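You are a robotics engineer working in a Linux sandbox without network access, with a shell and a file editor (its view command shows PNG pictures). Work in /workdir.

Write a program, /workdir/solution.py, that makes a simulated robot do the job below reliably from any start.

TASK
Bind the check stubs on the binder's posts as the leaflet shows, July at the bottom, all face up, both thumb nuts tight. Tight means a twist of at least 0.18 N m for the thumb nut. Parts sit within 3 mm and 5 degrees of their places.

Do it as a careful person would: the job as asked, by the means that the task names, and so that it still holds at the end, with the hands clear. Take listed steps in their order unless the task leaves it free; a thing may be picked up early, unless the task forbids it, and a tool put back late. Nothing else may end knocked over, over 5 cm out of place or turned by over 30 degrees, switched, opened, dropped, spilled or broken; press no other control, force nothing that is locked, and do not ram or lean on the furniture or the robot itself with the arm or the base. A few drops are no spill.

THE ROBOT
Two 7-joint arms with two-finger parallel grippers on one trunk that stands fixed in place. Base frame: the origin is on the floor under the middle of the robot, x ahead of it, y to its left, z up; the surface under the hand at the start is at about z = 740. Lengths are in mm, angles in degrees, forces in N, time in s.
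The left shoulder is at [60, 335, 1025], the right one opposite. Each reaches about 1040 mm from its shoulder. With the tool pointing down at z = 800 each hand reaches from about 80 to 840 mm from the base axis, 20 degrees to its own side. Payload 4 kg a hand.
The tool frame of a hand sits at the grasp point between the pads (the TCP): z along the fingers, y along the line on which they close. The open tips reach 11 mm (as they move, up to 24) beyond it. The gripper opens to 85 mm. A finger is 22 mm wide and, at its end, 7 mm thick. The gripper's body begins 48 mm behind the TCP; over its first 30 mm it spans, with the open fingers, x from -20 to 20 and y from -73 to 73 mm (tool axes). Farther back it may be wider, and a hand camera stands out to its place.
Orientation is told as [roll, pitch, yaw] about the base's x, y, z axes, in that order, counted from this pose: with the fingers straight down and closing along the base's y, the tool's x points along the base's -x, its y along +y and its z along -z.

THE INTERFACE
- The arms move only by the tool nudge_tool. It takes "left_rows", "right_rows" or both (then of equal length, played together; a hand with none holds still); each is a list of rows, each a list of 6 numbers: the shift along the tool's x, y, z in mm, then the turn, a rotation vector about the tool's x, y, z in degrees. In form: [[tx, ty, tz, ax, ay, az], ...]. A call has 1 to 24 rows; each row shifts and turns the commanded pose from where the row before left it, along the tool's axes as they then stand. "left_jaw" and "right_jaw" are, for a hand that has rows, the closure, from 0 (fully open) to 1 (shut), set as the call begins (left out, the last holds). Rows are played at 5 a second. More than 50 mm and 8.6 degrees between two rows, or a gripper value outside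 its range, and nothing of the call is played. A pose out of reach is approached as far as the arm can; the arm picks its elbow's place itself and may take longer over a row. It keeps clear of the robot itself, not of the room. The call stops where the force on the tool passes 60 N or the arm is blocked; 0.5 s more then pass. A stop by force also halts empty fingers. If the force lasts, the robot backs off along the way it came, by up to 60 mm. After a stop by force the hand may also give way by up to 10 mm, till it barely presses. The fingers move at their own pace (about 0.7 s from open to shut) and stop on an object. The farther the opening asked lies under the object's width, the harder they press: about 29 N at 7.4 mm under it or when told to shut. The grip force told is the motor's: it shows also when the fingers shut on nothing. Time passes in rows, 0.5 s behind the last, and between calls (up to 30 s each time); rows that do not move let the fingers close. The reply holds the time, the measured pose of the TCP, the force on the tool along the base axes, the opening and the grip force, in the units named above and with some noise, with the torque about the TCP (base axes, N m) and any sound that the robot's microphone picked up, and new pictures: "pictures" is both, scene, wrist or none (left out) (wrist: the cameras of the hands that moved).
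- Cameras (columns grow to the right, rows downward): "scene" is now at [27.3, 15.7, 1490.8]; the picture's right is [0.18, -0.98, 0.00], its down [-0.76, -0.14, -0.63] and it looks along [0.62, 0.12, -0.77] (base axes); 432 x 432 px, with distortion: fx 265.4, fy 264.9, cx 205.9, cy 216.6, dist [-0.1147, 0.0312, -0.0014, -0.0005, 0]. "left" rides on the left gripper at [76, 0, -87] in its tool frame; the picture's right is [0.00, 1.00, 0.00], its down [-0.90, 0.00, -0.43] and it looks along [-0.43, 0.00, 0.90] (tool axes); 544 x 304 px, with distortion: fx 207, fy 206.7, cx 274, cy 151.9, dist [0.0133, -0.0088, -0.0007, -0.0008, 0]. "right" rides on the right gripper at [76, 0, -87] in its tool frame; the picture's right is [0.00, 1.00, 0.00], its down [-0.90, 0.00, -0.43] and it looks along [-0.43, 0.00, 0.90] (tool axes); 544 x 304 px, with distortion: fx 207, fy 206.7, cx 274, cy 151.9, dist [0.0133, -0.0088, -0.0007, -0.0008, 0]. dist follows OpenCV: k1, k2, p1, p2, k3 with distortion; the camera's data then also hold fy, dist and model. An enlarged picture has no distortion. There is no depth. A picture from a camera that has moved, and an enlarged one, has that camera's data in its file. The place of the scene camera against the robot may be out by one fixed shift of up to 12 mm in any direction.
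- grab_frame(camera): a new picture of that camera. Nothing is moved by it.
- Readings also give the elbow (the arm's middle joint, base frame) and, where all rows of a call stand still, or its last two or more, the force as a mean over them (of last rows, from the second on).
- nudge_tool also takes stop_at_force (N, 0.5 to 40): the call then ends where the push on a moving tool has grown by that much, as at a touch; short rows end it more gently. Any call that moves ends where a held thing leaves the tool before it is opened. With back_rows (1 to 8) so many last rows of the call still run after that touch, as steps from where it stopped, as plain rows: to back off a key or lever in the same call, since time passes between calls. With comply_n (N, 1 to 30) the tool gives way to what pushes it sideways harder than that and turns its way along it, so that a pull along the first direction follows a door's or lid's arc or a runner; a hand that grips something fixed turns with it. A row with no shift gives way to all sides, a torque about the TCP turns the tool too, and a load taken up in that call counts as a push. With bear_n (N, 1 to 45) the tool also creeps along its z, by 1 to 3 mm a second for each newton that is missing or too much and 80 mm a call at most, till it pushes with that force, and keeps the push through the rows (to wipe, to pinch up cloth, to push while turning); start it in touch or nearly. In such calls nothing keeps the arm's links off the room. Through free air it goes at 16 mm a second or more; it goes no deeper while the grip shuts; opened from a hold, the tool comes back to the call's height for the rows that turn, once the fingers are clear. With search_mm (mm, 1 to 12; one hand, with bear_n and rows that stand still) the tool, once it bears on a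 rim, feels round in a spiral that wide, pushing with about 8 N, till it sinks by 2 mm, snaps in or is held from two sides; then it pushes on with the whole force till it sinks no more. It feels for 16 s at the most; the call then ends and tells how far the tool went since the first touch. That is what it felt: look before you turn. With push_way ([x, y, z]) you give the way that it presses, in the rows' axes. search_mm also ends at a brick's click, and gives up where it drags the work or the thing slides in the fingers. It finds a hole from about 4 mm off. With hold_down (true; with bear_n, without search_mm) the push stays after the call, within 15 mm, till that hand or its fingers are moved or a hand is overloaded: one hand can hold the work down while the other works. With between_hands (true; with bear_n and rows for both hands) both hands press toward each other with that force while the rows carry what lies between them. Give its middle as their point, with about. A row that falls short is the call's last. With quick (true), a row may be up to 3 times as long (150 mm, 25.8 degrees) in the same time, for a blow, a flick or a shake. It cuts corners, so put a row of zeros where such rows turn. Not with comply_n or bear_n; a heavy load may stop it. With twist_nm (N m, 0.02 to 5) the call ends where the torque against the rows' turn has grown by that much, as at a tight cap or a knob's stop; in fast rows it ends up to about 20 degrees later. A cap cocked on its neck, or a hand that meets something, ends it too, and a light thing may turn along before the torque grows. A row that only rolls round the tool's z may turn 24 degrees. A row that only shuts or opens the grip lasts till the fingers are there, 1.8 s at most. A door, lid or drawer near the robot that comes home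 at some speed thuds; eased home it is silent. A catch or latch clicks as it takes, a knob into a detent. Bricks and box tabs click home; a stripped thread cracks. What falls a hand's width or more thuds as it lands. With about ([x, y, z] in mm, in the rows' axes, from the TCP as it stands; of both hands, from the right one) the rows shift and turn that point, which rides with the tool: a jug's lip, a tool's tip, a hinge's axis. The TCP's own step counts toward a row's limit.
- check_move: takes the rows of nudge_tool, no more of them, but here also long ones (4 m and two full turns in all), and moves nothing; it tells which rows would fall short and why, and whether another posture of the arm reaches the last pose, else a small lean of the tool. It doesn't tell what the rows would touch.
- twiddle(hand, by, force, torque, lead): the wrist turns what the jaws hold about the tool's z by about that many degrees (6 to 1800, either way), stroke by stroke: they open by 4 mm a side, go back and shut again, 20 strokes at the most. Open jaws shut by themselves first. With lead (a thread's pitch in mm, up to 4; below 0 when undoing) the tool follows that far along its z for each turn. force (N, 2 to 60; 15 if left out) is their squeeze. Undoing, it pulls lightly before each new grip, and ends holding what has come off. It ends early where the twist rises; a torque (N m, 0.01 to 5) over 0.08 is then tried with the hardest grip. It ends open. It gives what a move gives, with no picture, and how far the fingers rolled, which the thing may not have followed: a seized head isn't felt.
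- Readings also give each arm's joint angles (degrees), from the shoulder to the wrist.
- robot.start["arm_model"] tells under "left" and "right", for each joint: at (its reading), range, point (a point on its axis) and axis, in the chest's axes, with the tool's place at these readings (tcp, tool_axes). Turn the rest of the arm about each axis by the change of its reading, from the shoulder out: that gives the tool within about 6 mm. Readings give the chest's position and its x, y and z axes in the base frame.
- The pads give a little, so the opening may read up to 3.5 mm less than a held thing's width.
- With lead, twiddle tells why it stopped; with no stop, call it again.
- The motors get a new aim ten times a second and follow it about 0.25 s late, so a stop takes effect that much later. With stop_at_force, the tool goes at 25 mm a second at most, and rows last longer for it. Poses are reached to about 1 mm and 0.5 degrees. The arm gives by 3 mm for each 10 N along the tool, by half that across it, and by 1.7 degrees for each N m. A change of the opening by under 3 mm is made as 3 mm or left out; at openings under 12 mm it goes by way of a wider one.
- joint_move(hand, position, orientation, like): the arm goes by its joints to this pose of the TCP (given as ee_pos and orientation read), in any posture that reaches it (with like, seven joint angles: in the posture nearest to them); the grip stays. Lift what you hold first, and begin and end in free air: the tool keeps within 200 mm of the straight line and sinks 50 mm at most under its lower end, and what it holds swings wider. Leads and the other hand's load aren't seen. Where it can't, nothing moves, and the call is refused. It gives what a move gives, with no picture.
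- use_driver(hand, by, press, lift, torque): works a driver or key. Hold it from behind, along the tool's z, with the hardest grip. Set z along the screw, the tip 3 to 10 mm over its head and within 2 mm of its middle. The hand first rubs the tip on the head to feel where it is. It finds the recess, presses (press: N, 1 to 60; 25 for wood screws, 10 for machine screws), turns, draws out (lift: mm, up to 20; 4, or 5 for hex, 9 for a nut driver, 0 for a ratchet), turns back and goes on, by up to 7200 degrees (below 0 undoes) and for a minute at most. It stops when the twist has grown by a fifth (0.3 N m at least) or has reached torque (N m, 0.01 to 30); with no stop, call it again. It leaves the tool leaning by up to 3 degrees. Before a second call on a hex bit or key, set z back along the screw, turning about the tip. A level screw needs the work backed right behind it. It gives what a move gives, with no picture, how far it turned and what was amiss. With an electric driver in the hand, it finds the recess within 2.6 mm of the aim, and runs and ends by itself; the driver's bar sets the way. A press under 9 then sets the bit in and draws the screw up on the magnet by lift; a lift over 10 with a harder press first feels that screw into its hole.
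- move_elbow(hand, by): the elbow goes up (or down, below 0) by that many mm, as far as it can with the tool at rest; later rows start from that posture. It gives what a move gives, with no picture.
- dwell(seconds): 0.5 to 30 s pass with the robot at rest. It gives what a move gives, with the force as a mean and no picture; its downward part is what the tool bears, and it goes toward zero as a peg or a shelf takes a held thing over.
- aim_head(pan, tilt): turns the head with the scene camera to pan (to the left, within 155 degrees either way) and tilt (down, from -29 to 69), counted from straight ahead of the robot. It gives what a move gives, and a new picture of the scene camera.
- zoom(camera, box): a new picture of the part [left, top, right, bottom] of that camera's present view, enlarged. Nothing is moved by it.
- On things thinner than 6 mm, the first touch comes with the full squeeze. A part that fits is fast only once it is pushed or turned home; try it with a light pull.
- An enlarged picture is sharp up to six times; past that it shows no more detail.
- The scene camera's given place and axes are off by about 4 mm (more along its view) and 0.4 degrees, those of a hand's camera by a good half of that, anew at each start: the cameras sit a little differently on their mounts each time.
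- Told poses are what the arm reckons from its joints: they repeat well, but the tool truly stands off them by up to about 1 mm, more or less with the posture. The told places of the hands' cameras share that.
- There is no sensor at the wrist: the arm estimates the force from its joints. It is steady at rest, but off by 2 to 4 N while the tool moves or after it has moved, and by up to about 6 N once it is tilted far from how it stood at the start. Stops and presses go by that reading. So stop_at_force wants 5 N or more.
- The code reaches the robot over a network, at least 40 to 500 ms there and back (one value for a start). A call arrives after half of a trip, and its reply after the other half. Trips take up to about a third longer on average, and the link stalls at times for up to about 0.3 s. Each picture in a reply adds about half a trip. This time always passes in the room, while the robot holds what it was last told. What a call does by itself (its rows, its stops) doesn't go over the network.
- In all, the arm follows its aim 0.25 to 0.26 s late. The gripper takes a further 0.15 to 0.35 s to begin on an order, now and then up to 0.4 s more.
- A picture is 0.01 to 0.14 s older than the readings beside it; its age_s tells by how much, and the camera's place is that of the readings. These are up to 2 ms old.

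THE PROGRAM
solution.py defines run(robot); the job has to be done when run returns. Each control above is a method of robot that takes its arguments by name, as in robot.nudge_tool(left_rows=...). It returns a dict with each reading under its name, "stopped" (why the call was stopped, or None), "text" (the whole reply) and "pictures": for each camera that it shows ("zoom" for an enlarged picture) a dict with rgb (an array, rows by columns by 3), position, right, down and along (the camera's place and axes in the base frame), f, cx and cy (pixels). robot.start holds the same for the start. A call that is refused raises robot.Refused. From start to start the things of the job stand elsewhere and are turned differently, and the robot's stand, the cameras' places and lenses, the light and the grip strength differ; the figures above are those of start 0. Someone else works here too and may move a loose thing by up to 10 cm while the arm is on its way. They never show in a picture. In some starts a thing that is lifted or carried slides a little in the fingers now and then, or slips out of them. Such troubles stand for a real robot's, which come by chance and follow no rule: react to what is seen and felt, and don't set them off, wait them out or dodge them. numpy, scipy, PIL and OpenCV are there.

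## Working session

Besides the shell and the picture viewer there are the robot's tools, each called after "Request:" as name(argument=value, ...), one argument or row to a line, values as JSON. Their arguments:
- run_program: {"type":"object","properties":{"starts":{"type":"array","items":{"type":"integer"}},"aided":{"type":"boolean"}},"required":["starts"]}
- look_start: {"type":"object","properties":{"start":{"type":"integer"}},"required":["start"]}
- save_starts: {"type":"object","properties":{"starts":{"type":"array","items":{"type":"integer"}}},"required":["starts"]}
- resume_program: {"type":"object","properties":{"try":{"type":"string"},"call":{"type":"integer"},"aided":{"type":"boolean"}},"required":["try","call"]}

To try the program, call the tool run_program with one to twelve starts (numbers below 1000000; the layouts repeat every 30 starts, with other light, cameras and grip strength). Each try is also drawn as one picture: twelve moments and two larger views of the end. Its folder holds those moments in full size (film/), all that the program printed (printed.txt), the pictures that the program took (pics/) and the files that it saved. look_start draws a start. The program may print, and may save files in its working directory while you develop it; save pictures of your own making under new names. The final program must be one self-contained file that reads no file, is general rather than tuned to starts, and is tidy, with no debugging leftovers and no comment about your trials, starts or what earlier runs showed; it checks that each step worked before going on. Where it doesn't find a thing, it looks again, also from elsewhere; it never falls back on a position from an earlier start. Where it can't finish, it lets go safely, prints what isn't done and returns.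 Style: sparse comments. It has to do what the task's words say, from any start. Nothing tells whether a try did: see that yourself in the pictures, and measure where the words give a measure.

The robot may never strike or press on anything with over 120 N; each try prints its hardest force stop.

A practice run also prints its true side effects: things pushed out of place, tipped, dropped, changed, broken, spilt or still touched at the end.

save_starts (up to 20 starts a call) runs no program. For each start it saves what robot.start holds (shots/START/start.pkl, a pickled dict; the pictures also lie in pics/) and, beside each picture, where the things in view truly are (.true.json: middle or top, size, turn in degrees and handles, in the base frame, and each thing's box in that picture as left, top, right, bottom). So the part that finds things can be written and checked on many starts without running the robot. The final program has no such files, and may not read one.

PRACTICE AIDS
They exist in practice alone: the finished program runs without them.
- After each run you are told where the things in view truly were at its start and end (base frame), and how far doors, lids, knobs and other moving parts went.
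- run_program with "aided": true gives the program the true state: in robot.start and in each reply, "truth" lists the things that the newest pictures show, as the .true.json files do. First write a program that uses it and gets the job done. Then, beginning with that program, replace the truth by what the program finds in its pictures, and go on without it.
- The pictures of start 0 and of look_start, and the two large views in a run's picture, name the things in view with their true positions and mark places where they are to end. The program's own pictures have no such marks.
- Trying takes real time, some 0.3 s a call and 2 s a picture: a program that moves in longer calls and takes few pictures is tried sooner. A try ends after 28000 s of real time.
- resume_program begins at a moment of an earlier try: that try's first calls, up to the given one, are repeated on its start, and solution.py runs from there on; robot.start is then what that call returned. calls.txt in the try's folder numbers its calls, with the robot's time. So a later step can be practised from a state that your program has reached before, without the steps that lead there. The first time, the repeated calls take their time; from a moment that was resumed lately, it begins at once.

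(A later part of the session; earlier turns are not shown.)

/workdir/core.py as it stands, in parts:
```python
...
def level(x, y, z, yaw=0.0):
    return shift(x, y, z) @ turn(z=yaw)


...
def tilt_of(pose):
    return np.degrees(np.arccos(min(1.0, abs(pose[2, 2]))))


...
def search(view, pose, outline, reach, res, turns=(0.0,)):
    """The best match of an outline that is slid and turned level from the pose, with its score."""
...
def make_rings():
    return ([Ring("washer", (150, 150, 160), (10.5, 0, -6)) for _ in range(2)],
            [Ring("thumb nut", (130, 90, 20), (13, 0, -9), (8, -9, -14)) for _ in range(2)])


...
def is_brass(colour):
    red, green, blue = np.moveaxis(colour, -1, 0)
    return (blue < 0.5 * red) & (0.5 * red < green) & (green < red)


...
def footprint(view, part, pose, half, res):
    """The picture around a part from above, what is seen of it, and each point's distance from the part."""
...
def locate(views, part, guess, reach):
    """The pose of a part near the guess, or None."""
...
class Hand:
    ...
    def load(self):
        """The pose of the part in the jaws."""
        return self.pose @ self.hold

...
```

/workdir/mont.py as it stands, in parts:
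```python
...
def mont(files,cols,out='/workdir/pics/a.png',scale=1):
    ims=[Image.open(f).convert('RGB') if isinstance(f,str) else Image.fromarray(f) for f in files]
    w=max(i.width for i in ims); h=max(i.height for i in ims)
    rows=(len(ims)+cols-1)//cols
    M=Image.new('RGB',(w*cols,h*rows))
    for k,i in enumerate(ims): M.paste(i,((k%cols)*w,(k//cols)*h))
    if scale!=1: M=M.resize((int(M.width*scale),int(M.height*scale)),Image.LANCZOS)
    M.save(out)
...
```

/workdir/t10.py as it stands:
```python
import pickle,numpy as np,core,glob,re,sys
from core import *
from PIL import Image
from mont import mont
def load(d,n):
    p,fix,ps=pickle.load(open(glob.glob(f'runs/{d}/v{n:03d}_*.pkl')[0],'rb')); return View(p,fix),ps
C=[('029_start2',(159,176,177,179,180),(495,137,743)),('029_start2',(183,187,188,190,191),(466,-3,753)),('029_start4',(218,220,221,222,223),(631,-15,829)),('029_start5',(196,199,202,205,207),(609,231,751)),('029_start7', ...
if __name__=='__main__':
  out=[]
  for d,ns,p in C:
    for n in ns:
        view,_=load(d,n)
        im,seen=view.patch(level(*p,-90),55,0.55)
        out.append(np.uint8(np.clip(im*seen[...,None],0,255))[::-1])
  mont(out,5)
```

```bash
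cd /workdir && cat src/10_geom.py src/15_dbg.py src/20_view.py src/40_hand.py
```

```text
"""Binds check stubs, dividers, cover, washers and thumb nuts on a two-post binder."""
from contextlib import suppress
from operator import itemgetter

import cv2
import numpy as np
from scipy import ndimage
from scipy.optimize import least_squares, linear_sum_assignment
from scipy.spatial.transform import Rotation

TABLE = 740.0
POST_TOP = TABLE + 100.0
BASE_TOP = TABLE + 7.5
BAR_TOP = TABLE + 12.0
NUT_START = POST_TOP - 7.0
POST_X = 40.0
POSTS = (-POST_X, POST_X)
HOLE_Y = 16.0
ON_EDGE = 58.0
MAROON = (140, 81, 92)
DOWN = np.diag([-1.0, 1.0, -1.0, 1.0])


# ---------------------------------------------------------------- poses (4 x 4, mm and degrees)

def shift(x=0.0, y=0.0, z=0.0):
    pose = np.eye(4)
    pose[:3, 3] = x, y, z
    return pose


def turn(x=0.0, y=0.0, z=0.0):
    pose = np.eye(4)
    pose[:3, :3] = Rotation.from_rotvec([x, y, z], degrees=True).as_matrix()
    return pose


def twist(step):
    return shift(*step[:3]) @ turn(*step[3:])


def untwist(pose):
    return np.r_[pose[:3, 3], Rotation.from_matrix(pose[:3, :3]).as_rotvec(degrees=True)]


def level(x, y, z, yaw=0.0):
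    return shift(x, y, z) @ turn(z=yaw)


def apply(pose, points):
    return np.asarray(points, float) @ pose[:3, :3].T + pose[:3, 3]


def yaw_of(pose):
    return np.degrees(np.arctan2(-pose[0, 1], pose[1, 1]))


def tilt_of(pose):
    return np.degrees(np.arccos(min(1.0, abs(pose[2, 2]))))


def lean_and_yaw(tool):
    """A tool's lean from straight down, as a rotation vector, and its yaw without that lean."""
    x, y, z = tool[:3, 2]
    lean = np.array([y, -x, 0]) / max(np.hypot(x, y), 1e-9) * np.degrees(np.arctan2(np.hypot(x, y), -z))
    return lean, yaw_of(turn(*-lean) @ tool)


def unit(vectors):
    return vectors / np.maximum(np.linalg.norm(vectors, axis=-1, keepdims=True), 1e-9)


def apart(a, b):
    return np.linalg.norm(a[:2, 3] - b[:2, 3])


def wrap(angle):
    return (angle + 180.0) % 360.0 - 180.0


inv = np.linalg.inv
first, second = itemgetter(0), itemgetter(1)


def note(*a, **k):  # DBG
    import dbg  # DBG
    dbg.note(*a, **k)  # DBG
# ---------------------------------------------------------------- pictures

def camera_pose(picture):
    pose = shift(*picture["position"])
    axes = np.column_stack([picture["right"], picture["down"], picture["along"]])
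    pose[:3, :3] = Rotation.from_matrix(axes).as_matrix()
    return pose


class View:
    """A picture with its camera; fix corrects the camera's told pose."""

    def __init__(self, picture, fix=np.eye(4)):
        self.picture = picture
        self.told = camera_pose(picture)
        self.pose = self.told @ fix
        self.eye = self.pose[:3, 3]
        self.rgb = np.asarray(picture["rgb"], np.float32)
        self.size = np.array(self.rgb.shape[1::-1])
        self.focal = np.array([picture["f"], picture.get("fy", picture["f"])])
        self.centre = np.array([picture["cx"], picture["cy"]])
        self.dist = picture.get("dist", np.zeros(5))

    def project(self, points, pose=None):
        local = apply(inv(self.pose if pose is None else pose), points)
        flat = np.clip(local[..., :2] / np.maximum(local[..., 2:], 1.0), -2.0, 2.0)
        x, y = flat[..., 0], flat[..., 1]
        k1, k2, p1, p2, _ = self.dist
        r2 = x * x + y * y
        gain = 1 + k1 * r2 + k2 * r2 * r2
        bent = np.stack([x * gain + 2 * p1 * x * y + p2 * (r2 + 2 * x * x),
                         y * gain + 2 * p2 * x * y + p1 * (r2 + 2 * y * y)], -1)
        return bent * self.focal + self.centre

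    def matrix(self):
        (fx, fy), (cx, cy) = self.focal, self.centre
        return np.array([[fx, 0, cx], [0, fy, cy], [0, 0, 1]]) @ self.told[:3, :3].T

    def inside(self, pixels):
        return np.all((pixels >= 1) & (pixels <= self.size - 2), -1)

    def sample(self, pixels):
        maps = pixels.astype(np.float32)
        return cv2.remap(self.rgb, maps[..., 0], maps[..., 1], cv2.INTER_CUBIC,
                         borderMode=cv2.BORDER_REPLICATE)

    def patch(self, frame, half, res):
        """The plane z = 0 of frame seen from straight above, and where it lies in the picture."""
        nx, ny = np.ceil(np.broadcast_to(half, 2) / res).astype(int)
        x, y = np.meshgrid(np.arange(-nx, nx + 1) * res, np.arange(-ny, ny + 1) * res)
        pixels = self.project(apply(frame, np.stack([x, y, 0 * x], -1)))
        return self.sample(pixels), self.inside(pixels)

    def cast(self, frame, points):
        """Where points given in frame appear on its plane z = 0."""
        eye = apply(inv(frame), self.eye)
        return (eye + (points - eye) * eye[2] / (eye[2] - points[..., 2:]))[..., :2]

    def grain(self, point):
        """Millimetres per pixel at a point."""
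        return np.linalg.norm(point - self.eye) / self.focal[0]


# An outline is an array of short segments: (n, 2 ends, xyz).

def line(a, b, step=1.0):
    count = max(2, int(np.linalg.norm(np.subtract(a, b)) / step))
    points = np.linspace(a, b, count + 1)
    return np.stack([points[:-1], points[1:]], 1)


def circle(radius, centre=(0, 0, 0), count=48, start=0.0, end=360.0):
    angle = np.radians(np.linspace(start, end, count + 1))
    points = radius * np.stack([np.cos(angle), np.sin(angle), 0 * angle], -1) + centre
    return np.stack([points[:-1], points[1:]], 1)


def polygon(corners, step=2.0):
    corners = [(x, y, 0.0) for x, y in corners]
    return np.concatenate([line(a, b, step) for a, b in zip(corners, corners[1:] + corners[:1])])


def rectangle(half_x, half_y, step=2.0):
    return polygon([(-half_x, -half_y), (half_x, -half_y), (half_x, half_y), (-half_x, half_y)], step)


def tone(rgb):
    return np.log(np.maximum(rgb, 0) + 30.0)


def edge_field(image, seen, blur=1.0, floor=0.03):
    """Edge directions as doubled angles, with a strength that saturates."""
    smooth = cv2.GaussianBlur(tone(image), (0, 0), blur)
    gx, gy = np.gradient(smooth, axis=1), np.gradient(smooth, axis=0)
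    xx, yy, xy = (gx * gx).sum(2), (gy * gy).sum(2), (gx * gy).sum(2)
    strength = np.sqrt(xx + yy) + 1e-6
    gain = seen / (strength * (strength + floor))
    return np.dstack([(xx - yy) * gain, 2 * xy * gain]).astype(np.float32)


def stencil(segments, res, half):
    middle, along = segments.mean(1) / res + half, segments[:, 1] - segments[:, 0]
    angle = 2 * np.arctan2(along[:, 0], -along[:, 1])
    value = np.stack([np.cos(angle), np.sin(angle)], -1) / len(segments)
    kernel = np.zeros((2 * half + 2, 2 * half + 2, 2), np.float32)
    base, part = np.floor(middle).astype(int), middle % 1
    for dx, dy in ((0, 0), (0, 1), (1, 0), (1, 1)):
        weight = np.abs(1 - dx - part[:, 0]) * np.abs(1 - dy - part[:, 1])
        np.add.at(kernel, (base[:, 1] + dy, base[:, 0] + dx), value * weight[:, None])
    return kernel[:-1, :-1]


def match_map(view, frame, outline, reach, res, turns):
    """How well the outline fits at each turn and shift within the plane of frame."""
    shapes = [view.cast(frame, apply(turn(z=angle), outline)) for angle in turns]
    half = int(max(np.abs(shape).max() for shape in shapes) / res) + 2
    steps = np.ceil(np.broadcast_to(reach, 2) / res)
    image, seen = view.patch(frame, (steps + half - 0.5) * res, res)
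    field = edge_field(image, seen)
    return np.stack([cv2.matchTemplate(field, stencil(shape, res, half), cv2.TM_CCORR)
                     for shape in shapes])


def peak_shift(index, shape, res):
    return shift(*((np.array(index[::-1]) - (np.array(shape[::-1]) - 1) / 2) * res))


def search(view, pose, outline, reach, res, turns=(0.0,)):
    """The best match of an outline that is slid and turned level from the pose, with its score."""
    frame = level(*pose[:3, 3], yaw_of(pose))
    tilt = inv(frame) @ pose
    scores = match_map(view, frame, apply(tilt, outline), reach, res, turns)
    k, *index = np.unravel_index(scores.argmax(), scores.shape)
    return frame @ peak_shift(index, scores.shape[1:], res) @ turn(z=turns[k]) @ tilt, scores.max()


def candidates(view, frame, outline, reach, res, turns, spacing, count):
    """The best separate matches of a flat outline, as (pose, score)."""
    scores = match_map(view, frame, outline, reach, res, turns)
    best, angle = scores.max(0), scores.argmax(0)
    tops = np.argwhere(best == ndimage.maximum_filter(best, 2 * int(spacing / res) + 1))
    tops = tops[np.argsort(-best[tuple(tops.T)])[:count]]
    return [(frame @ peak_shift(top, best.shape, res) @ turn(z=turns[angle[tuple(top)]]), best[tuple(top)])
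            for top in tops]


def colour_at(view, pose, points):
    pixels = view.project(apply(pose, points))
    return np.median(view.sample(pixels[None])[0], 0)


def colour_gap(a, b):
    """How unlike two colours are, whatever the exposure."""
    a, b = np.clip(a, 0, 255), np.clip(b, 0, 255)
    ratio = np.log((a + 10.0) / (b + 10.0)) - 0.3 * np.log((270.0 - a) / (270.0 - b))
    return np.sqrt(3) * ratio.std(-1) + 0.15 * np.abs(ratio.mean(-1))


def edge_hits(view, pose, outline, span):
    """For each segment: its middle, its normal in the picture and the best edge near it."""
    middle = outline.mean(1)
    world = apply(pose, middle)
    ends = view.project(apply(pose, outline))
    along = ends[:, 1] - ends[:, 0]
    normal = along[:, ::-1] * [1, -1] / np.linalg.norm(along, axis=1, keepdims=True)
    grain = np.linalg.norm(world - view.eye, axis=1) / view.focal[0]
    pixel = view.project(world)
    reach = max(span / grain.mean(), 1.5)
    steps = np.arange(-int(2 * reach) - 4, int(2 * reach) + 5) * 0.5
    profile = sum(tone(view.sample((pixel + k * along)[:, None] + steps[:, None] * normal[:, None]))
                  for k in (-0.4, -0.2, 0.0, 0.2, 0.4)) / 5
    slope = np.linalg.norm(ndimage.gaussian_filter1d(profile, 1.6, axis=1, order=1), axis=2) * 2
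    crest = np.zeros_like(slope, bool)
    crest[:, 2:-2] = (slope[:, 2:-2] >= slope[:, 1:-3]) & (slope[:, 2:-2] > slope[:, 3:-1])
    merit = crest * slope / (slope + 0.04) * np.exp(-0.5 * (steps / reach) ** 2)
    best = np.clip(merit.argmax(1), 1, len(steps) - 2)
    a, b, c = (slope[np.arange(len(best)), best + k] for k in (-1, 0, 1))
    offset = steps[best] + 0.25 * np.clip((a - c) / np.minimum(a - 2 * b + c, -1e-9), -1, 1)
    weight = view.inside(pixel) * (merit.max(1) > 0) * b * b / (b * b + 0.02 ** 2)
    return middle, normal, pixel + offset[:, None] * normal, weight, grain


def edge_errors(view, pose, hits, camera=None):
    middle, normal, target, _, grain = hits
    return ((view.project(apply(pose, middle), camera) - target) * normal).sum(1) * grain


SLIDE = (5, 5, 0, 0, 0, 0)
FLAT = (5, 5, 0, 0, 0, 5)


def fit(sights, pose, slack, spans):
    """Fits a pose to the edges in (view, outline) pairs; slack is its leeway per axis.

    Returns the pose and the share of the outlines that lies on edges."""
    slack = np.array(slack, float)
    free = np.flatnonzero(slack)
    step = np.zeros(6)
    for span in spans:
        hits = [edge_hits(view, pose @ twist(step), outline, span) for view, outline in sights]
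        weight = np.concatenate([hit[3] for hit in hits])
        scale = np.maximum(span / 3, 0.5 * np.concatenate([hit[4] for hit in hits]))

        def errors(trial):
            return np.concatenate([edge_errors(view, pose @ twist(trial), hit)
                                   for (view, _), hit in zip(sights, hits)]) / scale

        slopes = np.column_stack([errors(step + 0.01 * np.eye(6)[k]) for k in free])
        error = errors(step)
        slopes = (slopes - error[:, None]) / 0.01
        change = np.zeros(len(free))
        for _ in range(6):
            trust = weight / (1 + (error + slopes @ change) ** 2) ** 2
            normal = slopes.T @ (trust[:, None] * slopes) + np.diag(slack[free] ** -2)
            change = -np.linalg.solve(normal, slopes.T @ (trust * error) + step[free] / slack[free] ** 2)
        step[free] += change
    return pose @ twist(step), float(np.mean(weight * (np.abs(errors(step)) < 2)))


def crossing(sights):
    """The point nearest to the lines of sight in (view, pose) pairs."""
    rays = [pose[:3, 3] - view.eye for view, pose in sights]
    across = [np.eye(3) - np.outer(ray, ray) / (ray @ ray) for ray in rays]
    return np.linalg.solve(sum(across), sum(a @ view.eye for a, (view, _) in zip(across, sights)))


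def enlarge(robot, camera, pixels, size):
    """A picture of a camera, enlarged to the given pixels."""
    low, high = pixels.min(0), pixels.max(0)
    half = size / 2 * np.clip(((high - low) / size).max(), 1 / 6, 1.0)
    middle = np.clip((low + high) / 2, half, size - half)
    box = np.round(np.r_[middle - half, middle + half]).astype(int)
    return robot.zoom(camera=camera, box=box.tolist())["pictures"]["zoom"]


def exposure(whole, piece):
    """The gain that gives an enlarged picture the colours of the whole one."""
    pixels = np.mgrid[8:piece.size[0]:16, 8:piece.size[1]:16].T
    rays = np.dstack([pixels, np.ones(pixels.shape[:2])]) @ inv(piece.matrix()).T
    there = whole.sample(whole.project(piece.eye + 1000 * rays, whole.told))
    return np.median((there + 5) / (piece.sample(pixels) + 5), (0, 1))


def panorama(robot, camera, whole, points, focal):
    """One picture of a region at the given focal length, joined from enlarged ones."""
    power = focal / whole.focal[0]
    tile = whole.size / power
    pixels = np.clip(whole.project(points), 0, whole.size)
    low = np.minimum(pixels.min(0), whole.size - tile)
    high = np.maximum(pixels.max(0), low + tile)
    size = ((high - low) * power).astype(int)
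    cx, cy = (whole.centre - low) * power
    joined = dict(whole.picture, rgb=np.zeros((size[1], size[0], 3), np.uint8), dist=np.zeros(5),
                  f=focal, fy=focal, cx=cx, cy=cy)
    counts = np.ceil((high - low) / (0.93 * tile) - 0.08).astype(int)
    for y in np.linspace(low[1], high[1] - tile[1], counts[1]):
        for x in np.linspace(low[0], high[0] - tile[0], counts[0]):
            piece = View(enlarge(robot, camera, np.array([[x, y], [x, y] + tile]), whole.size))
            warp = View(joined).matrix() @ inv(piece.matrix())
            cover = cv2.warpPerspective(np.ones(piece.size[::-1], np.float32), warp, size) > 0.999
            rgb = cv2.warpPerspective(piece.rgb, warp, size)[cover]
            joined["rgb"][cover] = np.clip(rgb * exposure(whole, piece), 0, 255)
    return joined


# ---------------------------------------------------------------- the hands

STILL = [0.0] * 6
FULL = 85.0
PARK_JOINTS = [-55, 9, -46, 93, 7, 80, 97]
ARM = (275.0, 727.0)
WRIST = (0, 0, -309.5)


def tip_reach(opening):
    """How far the fingertips stand beyond the TCP."""
    return np.sqrt(57.15 ** 2 - (opening / 2 - 5.1) ** 2) - 32.5


def hull(opening):
    """Points on the outside of the gripper, its camera and the wrist."""
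    jaw = opening / 2
    slices = [(0, 11, jaw + 7, 22), (0, 11, jaw + 11, 0), (0, 16, jaw + 30, -25), (0, 20, min(jaw + 42, 73), -50),
              (0, 20, min(jaw + 50, 73), -75), (0, 40, 55, -100), (78, 22, 24, -80), (78, 28, 24, -110),
              (25, 70, 45, -135), (0, 60, 60, -170), (0, 65, 65, -230)]
    return np.concatenate([rectangle(half_x, half_y, 10)[:, 0] + (x, 0, z) for x, half_x, half_y, z in slices])


def fingertips(opening):
    """Points on the fingers' ends and a little way up, with a margin."""
    tip = grid(12, 4.5, 1.5) + (0, opening / 2 + 3.5, tip_reach(opening))
    tips = np.r_[tip, tip * (1, -1, 1)]
    return np.r_[tips, tips - (0, 0, 8)]


class Hand:
    def __init__(self, robot, readings, name):
        self.robot, self.readings, self.name = robot, readings, name
        self.side = 1 if name == "left" else -1
        self.shoulder = shift(60, 335 * self.side, 1025)
        self.rest = level(380, 440 * self.side, 1080, 90 * self.side) @ DOWN
        self.lens = View(robot.start["pictures"][name])
        self.mount = inv(self.pose) @ self.lens.told
        self.fix = np.eye(4)
        self.aim = self.pose
        self.hold = np.eye(4)
        self.stuck = False

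    def read(self, key):
        return self.readings[f"{self.name}_{key}"]

    @property
    def pose(self):
        pose = shift(*self.read("ee_pos"))
        pose[:3, :3] = Rotation.from_euler("xyz", self.read("orientation"), degrees=True).as_matrix()
        return pose @ DOWN

    @property
    def load(self):
        """The pose of the part in the jaws."""
        return self.pose @ self.hold

    def call(self, control, **arguments):
        reply = getattr(self.robot, control)(**arguments)
        self.readings.update(reply)
        return reply

    def play(self, rows, opening=None, **options):
        """Plays rows; returns why they were stopped, if they were."""
        if opening is not None:
            options[f"{self.name}_jaw"] = float(np.clip(1 - opening / FULL, 0, 1))
        for start in range(0, len(rows), 24):
            batch = [[float(v) for v in row] for row in rows[start:start + 24]]
            stopped = self.call("nudge_tool", **{f"{self.name}_rows": batch}, **options)["stopped"]
            for row in batch:
                self.aim = self.aim @ twist(row)
            miss = untwist(inv(self.aim) @ self.pose)
            if not stopped and (np.linalg.norm(miss[:3]) > 20 or np.linalg.norm(miss[3:]) > 6):
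                stopped, self.stuck = "the arm fell short", True
                note(self, "SHORT", self.aim, miss, text=True)  # DBG
            if stopped:
                self.aim = self.pose
                return stopped
        return None

    def azimuth(self, pose):
        dx, dy = pose[:2, 3] - self.shoulder[:2, 3]
        return np.degrees(np.arctan2(dy, dx)) * self.side

    def winding(self, pose):
        """The tool's yaw against the arm's plane; the wrist allows about 10 to 345."""
        return (self.side * lean_and_yaw(pose)[1] - self.azimuth(pose)) % 360

    def upright(self, x, y, z, winding):
        return level(x, y, z, self.side * (winding + self.azimuth(shift(x, y)))) @ DOWN

    def stretch(self, pose):
        return np.linalg.norm(apply(pose, WRIST) - self.shoulder[:3, 3])

    def reaches(self, pose):
        return ARM[0] <= self.stretch(pose) <= ARM[1]

    def leaned(self, pose, pivot=None):
        """The pose, leant toward the shoulder or away from it as far as the arm's length asks."""
        pivot = shift(*(pose if pivot is None else pivot)[:3, 3]) @ turn(z=self.side * self.azimuth(pose))
        for angle in np.arange(0, 60, 0.5) * np.sign(np.mean(ARM) - self.stretch(pose)):
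            leaning = pivot @ turn(y=angle) @ inv(pivot) @ pose
            if self.reaches(leaning):
                break
        return leaning

    def path(self, start, goal, speed):
        (lean, yaw), (last_lean, last_yaw) = lean_and_yaw(start), lean_and_yaw(goal)
        spin = wrap(last_yaw - yaw)
        if abs(spin) > 25:
            wound = self.winding(goal) + self.azimuth(goal) - self.winding(start) - self.azimuth(start)
            spin += 360 * round((self.side * wound - spin) / 360)
        way = goal[:3, 3] - start[:3, 3]
        count = int(max(np.linalg.norm(way) / (speed / 5), np.hypot(spin, np.linalg.norm(last_lean - lean)) / 8)) + 1
        return [shift(*start[:3, 3] + way * share) @ turn(*lean + (last_lean - lean) * share) @ turn(z=yaw + spin * share) @ DOWN
                for share in np.arange(1, count + 1) / count]

    def rows(self, goals, speed):
        poses = [self.aim]
        for goal in goals:
            poses += self.path(poses[-1], goal, speed)
        return [untwist(inv(a) @ b) for a, b in zip(poses, poses[1:])]

    def move(self, *goals, speed=200.0, opening=None, **options):
        stopped = self.play(self.rows(goals, speed) + [STILL] * 2, opening, **options)
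        miss = untwist(inv(self.aim) @ self.pose)
        if np.abs(miss).max() > 3.5 or stopped and not options: note(self, "missed", goals[-1], self.winding(goals[-1]), miss, text=True)  # DBG
        self.aim = self.aim @ twist(miss * (1.0 if np.linalg.norm(miss[:3]) > 1.0 else 0.5))
        return stopped

    def roll(self, by, step, opening=None, **options):
        count = int(abs(by) / step) + 1
        return self.play([[0, 0, 0, 0, 0, by / count]] * count, opening, **options)

    def raised(self, pose, height):
        return self.leaned(shift(z=max(0.0, height - pose[2, 3])) @ pose)

    def set_jaws(self, opening):
        self.play([STILL] * 5, opening)

    def home(self):
        self.call("joint_move", hand=self.name, position=self.rest[:3, 3].tolist(),
                  orientation=[0, 0, 90 * self.side], like=PARK_JOINTS)
        self.aim, self.stuck = self.rest, False

    def holds(self, part):
        return self.read("gripper_force") > 3 and abs(self.read("opening") - part.width + 1) < 4

    def look(self, points=None):
        """A picture, enlarged to the given points of the room."""
        if points is None:
            return View(self.robot.grab_frame(camera=self.name)["pictures"][self.name], self.fix)
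        pixels = self.lens.project(points, self.pose @ self.mount @ self.fix)
        return View(enlarge(self.robot, self.name, pixels, self.lens.size), self.fix)
```

```bash
cd /workdir && sed -n 296,456p src/50_job.py; cat inject.py; cat solution.py; cat dbg.py
```

```text
        return self.room(apply(tool, hull(opening))) > -1

    def inspect(self, hand, part, guess):
        """Measures a part from two places; returns its pose and a grip for it, or None."""
        sheet = isinstance(part, Sheet)
        tool = self.best_grip(hand, part, guess)
        if tool is None:
            return None
        stand = hand.raised(shift(z=110) @ tool @ shift(0 if sheet else -35), CRUISE - 10)
        if not self.is_clear(stand, 0.0):
            return None
        self.travel(hand, stand, part.gape)
        far = hand.look(corners(guess, part.half, 35))
        rough = locate([far], part, guess, 34)
        note(self, "far " + part.name, rough, view=far, show=[(guess, part.outline) if rough is None else (rough, part.edges(far, rough))])  # DBG
        if rough is None or not self.is_wanted(far, part, rough):
            return None
        pose = upper_side(part, flatten(rough, 3 if sheet else 18))
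        clutter = find_clutter(far, part, pose)
        tool = self.best_grip(hand, part, pose, clutter)
        stands = [] if tool is None else [hand.leaned(shift(z=lift) @ tool) for lift in (40, 60, 80, 100, 120)]
        stand = next((stand for stand in stands if self.is_clear(shift(z=-8) @ stand, part.gape + 10)), None)
        if stand is None:
            return None
        self.travel(hand, stand, height=max(hand.aim[2, 3], CRUISE))
        near = hand.look(corners(pose, part.half, 14))
        pose = locate([far, near], part, rough, 10)
        note(self, "near", pose, view=near, show=[] if pose is None else [(pose, part.edges(near, pose))], truth=part)  # DBG
        if pose is None or not TABLE - 3 < apply(pose, (0, 0, -part.thick / 2))[2] < POST_TOP + 25:
            return None
        pose = flatten(pose, 3 if sheet else 8)
        if sheet and not is_printed(near, pose) and not is_printed(far, pose):
            pose = other_side(part, pose)
        return pose, self.best_grip(hand, part, upper_side(part, pose), clutter)

    def drag(self, hand, part, pose, grip):
        """Slides a part to where the jaws have room for it, with the fingertips pressed on it."""
        self.travel(hand, hand.raised(hand.aim, CRUISE + 30))
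        clutter = find_clutter(hand.look(), part, pose)
        rim, body, tips = apply(pose, part.border[::3, 0]), hull(part.gape + 14), fingertips(part.gape + 6)
        grip = shift(*pose[:2, 3] - grip[:2, 3]) @ grip

        def step_cost(step):
            swept = rim + np.linspace(0, 1, 30)[:, None, None] * step
            moved = shift(*step) @ grip
            return (min(3, self.crowding(moved, body) / 2) + 3 * clutter(apply(moved, tips)).mean()
                    + 12 * (clutter(swept).max(0) ** 2).mean() + max(0, min(0, self.room(rim)) - self.room(swept.reshape(-1, 3)))
                    + np.linalg.norm(step) / 150 + max(0, 300 - pose[0, 3] - step[0]) / 10)

        def press_cost(tool):
            return self.crowding(tool, hull(0.0)) + apart(tool, pose) / 60 + abs(hand.winding(tool) - 175) / 1000

        step = min(np.concatenate([circle(length, count=36)[:, 0] for length in (15, 25, 40, 55, 75)]), key=step_cost)
        points = apply(pose, grid(0.4 * part.half[0], 0.4 * part.half[1], 0.4 * part.half[1]))
        press = min((hand.leaned(hand.upright(*point, winding) @ turn(y=pitch)) @ shift(z=-tip_reach(0.0))
                     for point in points for winding in range(25, 326, 15) for pitch in (0, -12, 12)), key=press_cost)
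        note(self, "drag", pose, step, step_cost(step), press, self.is_clear(press, 0.0), view=hand.look(), show=[(shift(*step) @ pose, part.border)])  # DBG
        if self.is_clear(press, 0.0):
            self.travel(hand, hand.raised(press, CRUISE), 0.0)
            hand.move(shift(z=-15) @ press, speed=25, stop_at_force=5)
            if abs(hand.pose[2, 3] - press[2, 3]) < 12:
                hand.move(hand.leaned(shift(*step) @ hand.aim), speed=25, bear_n=4)
        self.bad_grips = []
        self.spots[part].insert(0, level(*pose[:3, 3] + 0.7 * step, yaw_of(pose)))

    def grasp(self, hand, part, tool):
        """Feels down beside the part and shuts the jaws on it; returns how far the floor kept them short."""
        longer = tip_reach(part.width) - tip_reach(part.gape)
        doubt = 0.0 if isinstance(part, Sheet) else 3.0
        if hand.move(hand.leaned(shift(z=part.depth + 8) @ tool), speed=60, stop_at_force=12):
            raise Trouble(f"the way to the {part.name} is blocked")
        hand.move(shift(z=-longer - 1.5 - doubt) @ tool, speed=12, stop_at_force=6)
        short = hand.pose[2, 3] + longer - tool[2, 3]
        note(self, "down", short, hand.read("force"), hand.readings["stopped"])  # DBG
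        if short > max(4.0, part.depth - 2.5):
            raise Trouble(f"the way to the {part.name} is blocked")
        hand.move(shift(z=max(-doubt, short + (0.3 if part.thick > 3 else -0.7))) @ tool, speed=25)
        hand.set_jaws(part.squeeze)
        note(self, "shut", hand.read("opening"), hand.read("gripper_force"), hand.read("force"))  # DBG
        if not hand.holds(part):
            raise Trouble(f"no grip on the {part.name}")
        return short

    def fetch(self, part):
        """Finds a part and lifts it; returns the hand and whether its grip is fit for threading."""
        sheet = isinstance(part, Sheet)
        for guess in self.guesses(part):
            hand = self.nearest(guess)
            pose, tool = self.inspect(hand, part, guess) or (None, None)
            if tool is None:
                continue
            failures = sum(apart(bad, pose) < part.half[0] for bad in self.bad_grips)
            if failures >= 2 or not self.is_clear(tool, part.gape) or sheet and abs(pose[2, 1]) > 0.6:
                self.drag(hand, part, upper_side(part, pose), tool)
                raise Trouble(f"there was no room to take the {part.name}")
            if sheet and part.home is not None and apart(part.home, pose) < 12 and part not in self.lifted:
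                part.home = level(*pose[:2, 3], BAR_TOP, yaw_of(pose))
            self.lifted.add(part)
            self.spots[part].insert(0, level(*pose[:3, 3], yaw_of(pose)))
            self.bad_grips.append(tool)
            short = self.grasp(hand, part, tool)
            hand.hold = inv(hand.pose) @ upper_side(part, pose)
            if hand.move(hand.leaned(shift(z=20) @ hand.aim), speed=60) or not hand.holds(part):
                raise Trouble(f"the {part.name} slipped out")
            self.spots[part].pop(0)
            self.bad_grips.pop()
            if not sheet and tilt_of(pose) > ON_EDGE:
                # Laid down leaning, a ring that stood on its edge falls flat.
                hand.hold = shift(z=tip_reach(part.width) - 5) @ turn(y=-57) @ DOWN @ shift(z=part.thick / 2)
                return hand, False
            if pose[2, 2] < 0:
                return self.turn_over(hand, part), False
            askew = part.thick < 5 and short > 1.5 or tilt_of(pose) > 4 and (part.thick < 5 or not sheet)
            return hand, not askew and abs(inv(hand.hold)[0, 3]) < 22
        raise Missing(f"the {part.name} is not to be seen")

    def turn_over(self, hand, part):
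        """Passes the held part to the other hand, which takes it from behind; returns that hand."""
        sheet = isinstance(part, Sheet)
        other = self.hands[hand is self.hands[0]]
        grip = inv(hand.hold)
        self.travel(hand, hand.upright(*MEETING[:3, 3] + (0, 120 * hand.side, 0), 180 + 30))
        if hand.move(MEETING @ turn(x=-90 * hand.side) @ turn(z=180 - yaw_of(grip)) @ grip) or not hand.holds(part):
            raise Trouble(f"the {part.name} slipped out")
        back = other_side(part, hand.load)
        aside, depth = (np.copysign(30, grip[0, 3]), part.depth) if sheet else (0, 7)
        tools = [back @ level(aside, 0, -depth, spin) @ DOWN @ shift(z=-tip_reach(part.width))
                 for spin in ((0, 180) if sheet else (90 - yaw_of(grip), 270 - yaw_of(grip)))]
        tool = max(tools, key=lambda tool: tool[0 if sheet else 2, 0])
        if other.move(tool @ shift(z=-60), opening=part.width + 20) or other.move(tool, speed=25, stop_at_force=10):
            other.move(tool @ shift(z=-60))
            raise Trouble(f"the other hand does not get at the {part.name}")
        other.set_jaws(part.squeeze)
        note(self, "handed", other.read("opening"), other.read("force"), hand.read("opening"), hand.read("force"), view=View(self.robot.grab_frame(camera="scene")["pictures"]["scene"]))  # DBG
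        giver, taker = (hand, other) if other.holds(part) else (other, hand)
        giver.set_jaws(part.width + 20)
        giver.move(giver.aim @ shift(z=-60), giver.rest)
        other.hold = inv(other.pose) @ back
        taker.move(taker.upright(*MEETING[:3, 3] + (0, 120 * taker.side, 0), 180 + 30))
        if not other.holds(part):
            raise Trouble(f"the other hand did not get the {part.name}")
        return other

    def set_down(self, hand, part):
        """Lays the held part down: a ring between free bars, a sheet on them or, if need be, on a bundle."""
        sheet = isinstance(part, Sheet)
        places = []
        for other in self.sheets:
            free = other is part or other in self.done
            if other.home is not None and (free or sheet and min(part.thick, other.thick) > 5):
                height = part.thick + (other.thick * (not free) if sheet else -8)
                places += [shift(-6 * free) @ other.home @ level(0, 0, height, spin)
                           for spin in range(0, 360, 180 if sheet else 15)]
        grip = inv(hand.hold)

        def cost(place):
            tool = place @ grip
            return (apart(tool, hand.aim) + abs(hand.winding(tool) - hand.winding(hand.aim)) / 4
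                    + 1000 * (not hand.reaches(tool) or abs(hand.winding(tool) - 175) > 160)
                    + 300 * self.crowding(tool, hull(part.gape)) + 40 * place[2, 3])

"""dev only: drop parts on purpose"""
import core, numpy as np, zlib, builtins
from core import *
def arm(robot,plan,tighten=False):
    """plan(rng, part) -> list of mishaps"""
    rng=np.random.default_rng(zlib.crc32(repr(robot.start['left_ee_pos']).encode()+robot.start['pictures']['scene']['rgb'][:9].tobytes()))
    deliver,mount=Job.deliver,Job.mount
    core.TRIES=16
    st={'todo':[],'job':None}
    core.print=lambda *a: core.note(st['job'],'PRINT',*a)
    if not tighten: Job.tighten=lambda s,p:None
    def my_mount(self,part,post=None):
        st['job']=self; st['todo']=list(plan(rng,part)); st['did']=[]
        t0=self.hands[0].readings['t']
        try:
            mount(self,part,post)
            if st['did']: builtins.print('ok',part.name[:6],*st['did'],int(self.hands[0].readings['t']-t0))
        except Trouble as t:
            builtins.print('GAVE UP',part.name[:6],*st['did'],t); core.note(self,'GAVEUP',truth=part,scene=True); self.done.append(part)
    def my_deliver(self,hand,part,post):
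        if not st['todo']: return deliver(self,hand,part,post)
        kind=st['todo'].pop(0); st['did'].append(kind)
        core.note(self,'INJECT',part.name,kind)
        seat=self.seat(hand,part,post); sheet=isinstance(part,Sheet)
        tool=shift(z=32)@self.binder@seat@inv(hand.hold)
        goal=hand.leaned(shift(*self.binder[:3,1]*-45*sheet)@tool@shift(-35))
        def drop(rows=None):
            hand.play([STILL]*3 if rows is None else rows,part.width+7); hand.play([STILL]*3,part.squeeze)
        if kind=='flip':
            hand=self.turn_over(hand,part); self.set_down(hand,part)
        elif kind=='edge':
            hand.hold=hand.hold@shift(z=-7)@turn(z=-yaw_of(hand.hold))@turn(y=0)@shift(z=7)
            home=self.sheets[int(rng.integers(9))].home
            self.travel(hand,hand.upright(*home[:2,3],830,180))
            t=hand.upright(*home[:2,3],762,180)@turn(y=-68*rng.choice([1]))@shift(z=-18)
            s=t if t[2,0]>0 else hand.upright(*home[:2,3],762,180)@turn(y=68)@shift(z=-18)
            hand.move(shift(z=40)@s); hand.move(s,speed=20,stop_at_force=6); drop()
        elif kind=='way':
            start=hand.aim; share=rng.uniform(0.1,1.0)
            stop=shift(*(goal[:2,3]-start[:2,3])*(share-1))@goal
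            if apart(stop,self.face())>BERTH: stop=shift(z=LOW-stop[2,3])@stop
            step=np.r_[unit(goal[:2,3]-start[:2,3]),0]*min(60,apart(goal,stop))
            self.carry(hand,stop)
            drop(hand.rows([hand.leaned(shift(*step)@hand.aim)],100))
        elif kind=='near':
            a=rng.uniform(0,6.28); r=rng.uniform(45,95)
            self.carry(hand,shift(*self.face()[:2,3]+r*np.array([np.cos(a),np.sin(a)])-goal[:2,3])@goal); drop()
        elif kind=='sight':
            self.carry(hand,goal); drop()
        elif kind=='beside':
            off=rng.choice([-1,1])*(37+part.half[1])
            p=self.face()@shift(rng.uniform(-30,30),off)
            self.carry(hand,shift(*p[:2,3]-(tool@hand.hold)[:2,3],-20)@tool); drop()
        raise Trouble('injected')
    Job.deliver,Job.mount=my_deliver,my_mount
import sys; sys.path.insert(0,'/workdir')
import core, inject
def plan(rng,part):
    n=part.name
    if 'July' in n: return ['flip']
    if 'third' in n: return [rng.choice(['flip','beside'])]
    if 'Nov' in n: return ['beside']
    if 'cover' in n: return [rng.choice(['near','sight'])]
    if 'washer' in n: return [rng.choice(['beside','near','way'])]
    if 'nut' in n: return [rng.choice(['flip','edge','near'])]
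    return []
def run(robot):
    inject.arm(robot,plan,tighten=True)
    core.run(robot)
import numpy as np, pickle, time
from PIL import Image
N=[0]; T0=time.time(); LOG=None
NAMES={'July':'july','Augu':'august','Sept':'september','thir':'third','Octo':'october','Nove':'november','Dece':'december','four':'fourth','cove':'binder cover','wash':'post washer','thum':'thumb nut','bind':'binder back'}
def fmt(x):
    import core
    if isinstance(x,np.ndarray) and x.shape==(4,4): return fmt(np.r_[x[:3,3],core.yaw_of(x),core.tilt_of(x)])
    if isinstance(x,(np.ndarray,list,tuple)): return '['+' '.join(fmt(v) for v in x)+']'
    if isinstance(x,(float,np.floating)): return f'{x:.2f}' if abs(x)<10 else f'{x:.1f}'
    if x is None: return '-'
    return str(x)[:90]
def note(job,name,*vals,view=None,show=(),truth=None,quiet=False,scene=False,text=False):
    import core
    from viz import over
    global LOG
    if LOG is None: LOG=open('log.txt','a')
    rd={'t':0} if job is None else job.readings if hasattr(job,'readings') else job.hands[0].readings; tag=''
    if view is not None:
        N[0]+=1; tag=f'v{N[0]:03d}'
        n=name.split()[0]
        pickle.dump((view.picture,core.inv(view.told)@view.pose,[p for p,o in show]),open(f'{tag}_{n}.pkl','wb'))
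        Image.fromarray(over(view,show,1,tag+' '+name)).save(f'{tag}_{n}.jpg',quality=85)
    tr=''
    if truth is not None and 'truth' in job.robot.start:
        T=list(rd.get('truth',[]))
        if scene or not T:
            r=job.robot.grab_frame(camera='scene'); T=list(r.get('truth',[]))
            for h in job.hands:
                if core.apart(h.aim,h.rest)>5: T+=job.robot.grab_frame(camera=h.name).get('truth',[])
        else: T=[]
        tr=' TRUE '+' '.join(sorted({fmt([*t['centre'],t['yaw'],t['tilt']]) for t in T if t['name'].startswith(NAMES[truth.name[:4]])})) if T else ''
    line=f"{rd['t']:6.1f} {name} "+' '.join(fmt(v) for v in vals)+f' {tag}{tr}'
    if text: line+=' | '+' | '.join(l for l in rd['text'].split('\n') if l and not l.startswith(('left_','right_','chest','head','t:','truth')))[:330]
    LOG.write(line+'\n'); LOG.flush()
```

```bash
cd /workdir && cat > t16.py <<'EOF'
import pickle,numpy as np,core,glob,re,sys,time,cv2
from core import *
from t10 import load
from mont import mont
LOG=[]
core.note=lambda j,n,*v,**k: LOG.append((n,v))
W,N=make_rings()
core.looks_like=lambda *a: True
out=[];data=[]
for d in sorted(glob.glob('runs/030_*'))+['runs/029_start2','runs/029_start6']:
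    d=d[5:]; name=None; rows=[]
    for l in open(f'runs/{d}/log.txt'):
        m=re.search(r' far (\w+).* v(\d+)',l)
        if m and m.group(1)=='thumb':
            nf=int(m.group(2))
            far,pf=load(d,nf)
            ring=N[0]; LOG.clear()
            p=locate([far],ring,level(*pf[0][:2,3],max(pf[0][2,3],748)),34); a=LOG[-1][1][0]
            if p is None: continue
            image,_,dist=footprint(far,ring,p,50,0.5)
            data.append((d,nf,a,tilt_of(p),image,dist))
pickle.dump(data,open('nutdata.pkl','wb'))
print(len(data))
EOF
python t16.py; cat mont.py
```

```text
78
import sys
from PIL import Image
import numpy as np
def mont(files,cols,out='/workdir/pics/a.png',scale=1):
    ims=[Image.open(f).convert('RGB') if isinstance(f,str) else Image.fromarray(f) for f in files]
    w=max(i.width for i in ims); h=max(i.height for i in ims)
    rows=(len(ims)+cols-1)//cols
    M=Image.new('RGB',(w*cols,h*rows))
    for k,i in enumerate(ims): M.paste(i,((k%cols)*w,(k//cols)*h))
    if scale!=1: M=M.resize((int(M.width*scale),int(M.height*scale)),Image.LANCZOS)
    M.save(out)
if __name__=='__main__':
    d=sys.argv[1]
    mont([f'{d}/{n}.png' for n in sys.argv[4:]],int(sys.argv[2]),scale=float(sys.argv[3]))
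```

```bash
cd /workdir && cat > t17.py <<'EOF'
import pickle,numpy as np,cv2
from core import *
from mont import mont
data=pickle.load(open('nutdata.pkl','rb'))
out=[]
for k,(d,nf,a,t,image,dist) in enumerate(data):
    im=np.uint8(np.clip(image,0,255)).copy()
    im[(dist>0)&(dist<0.6)]=(0,255,0)
    im=cv2.resize(im,(130,130))
    ins=image[dist==0]; ar=image[(dist>2)&(dist<8)]
    cv2.putText(im,f'{k} {a:.2f} t{t:.0f}',(2,12),0,0.42,(0,255,255),1)
    cv2.putText(im,f'{is_brass(ins).mean():.2f} {is_brass(ar).mean():.2f}',(2,126),0,0.42,(0,255,255),1)
    out.append(im)
mont(out,12)
EOF
python t17.py
```

```text
(no output)
```

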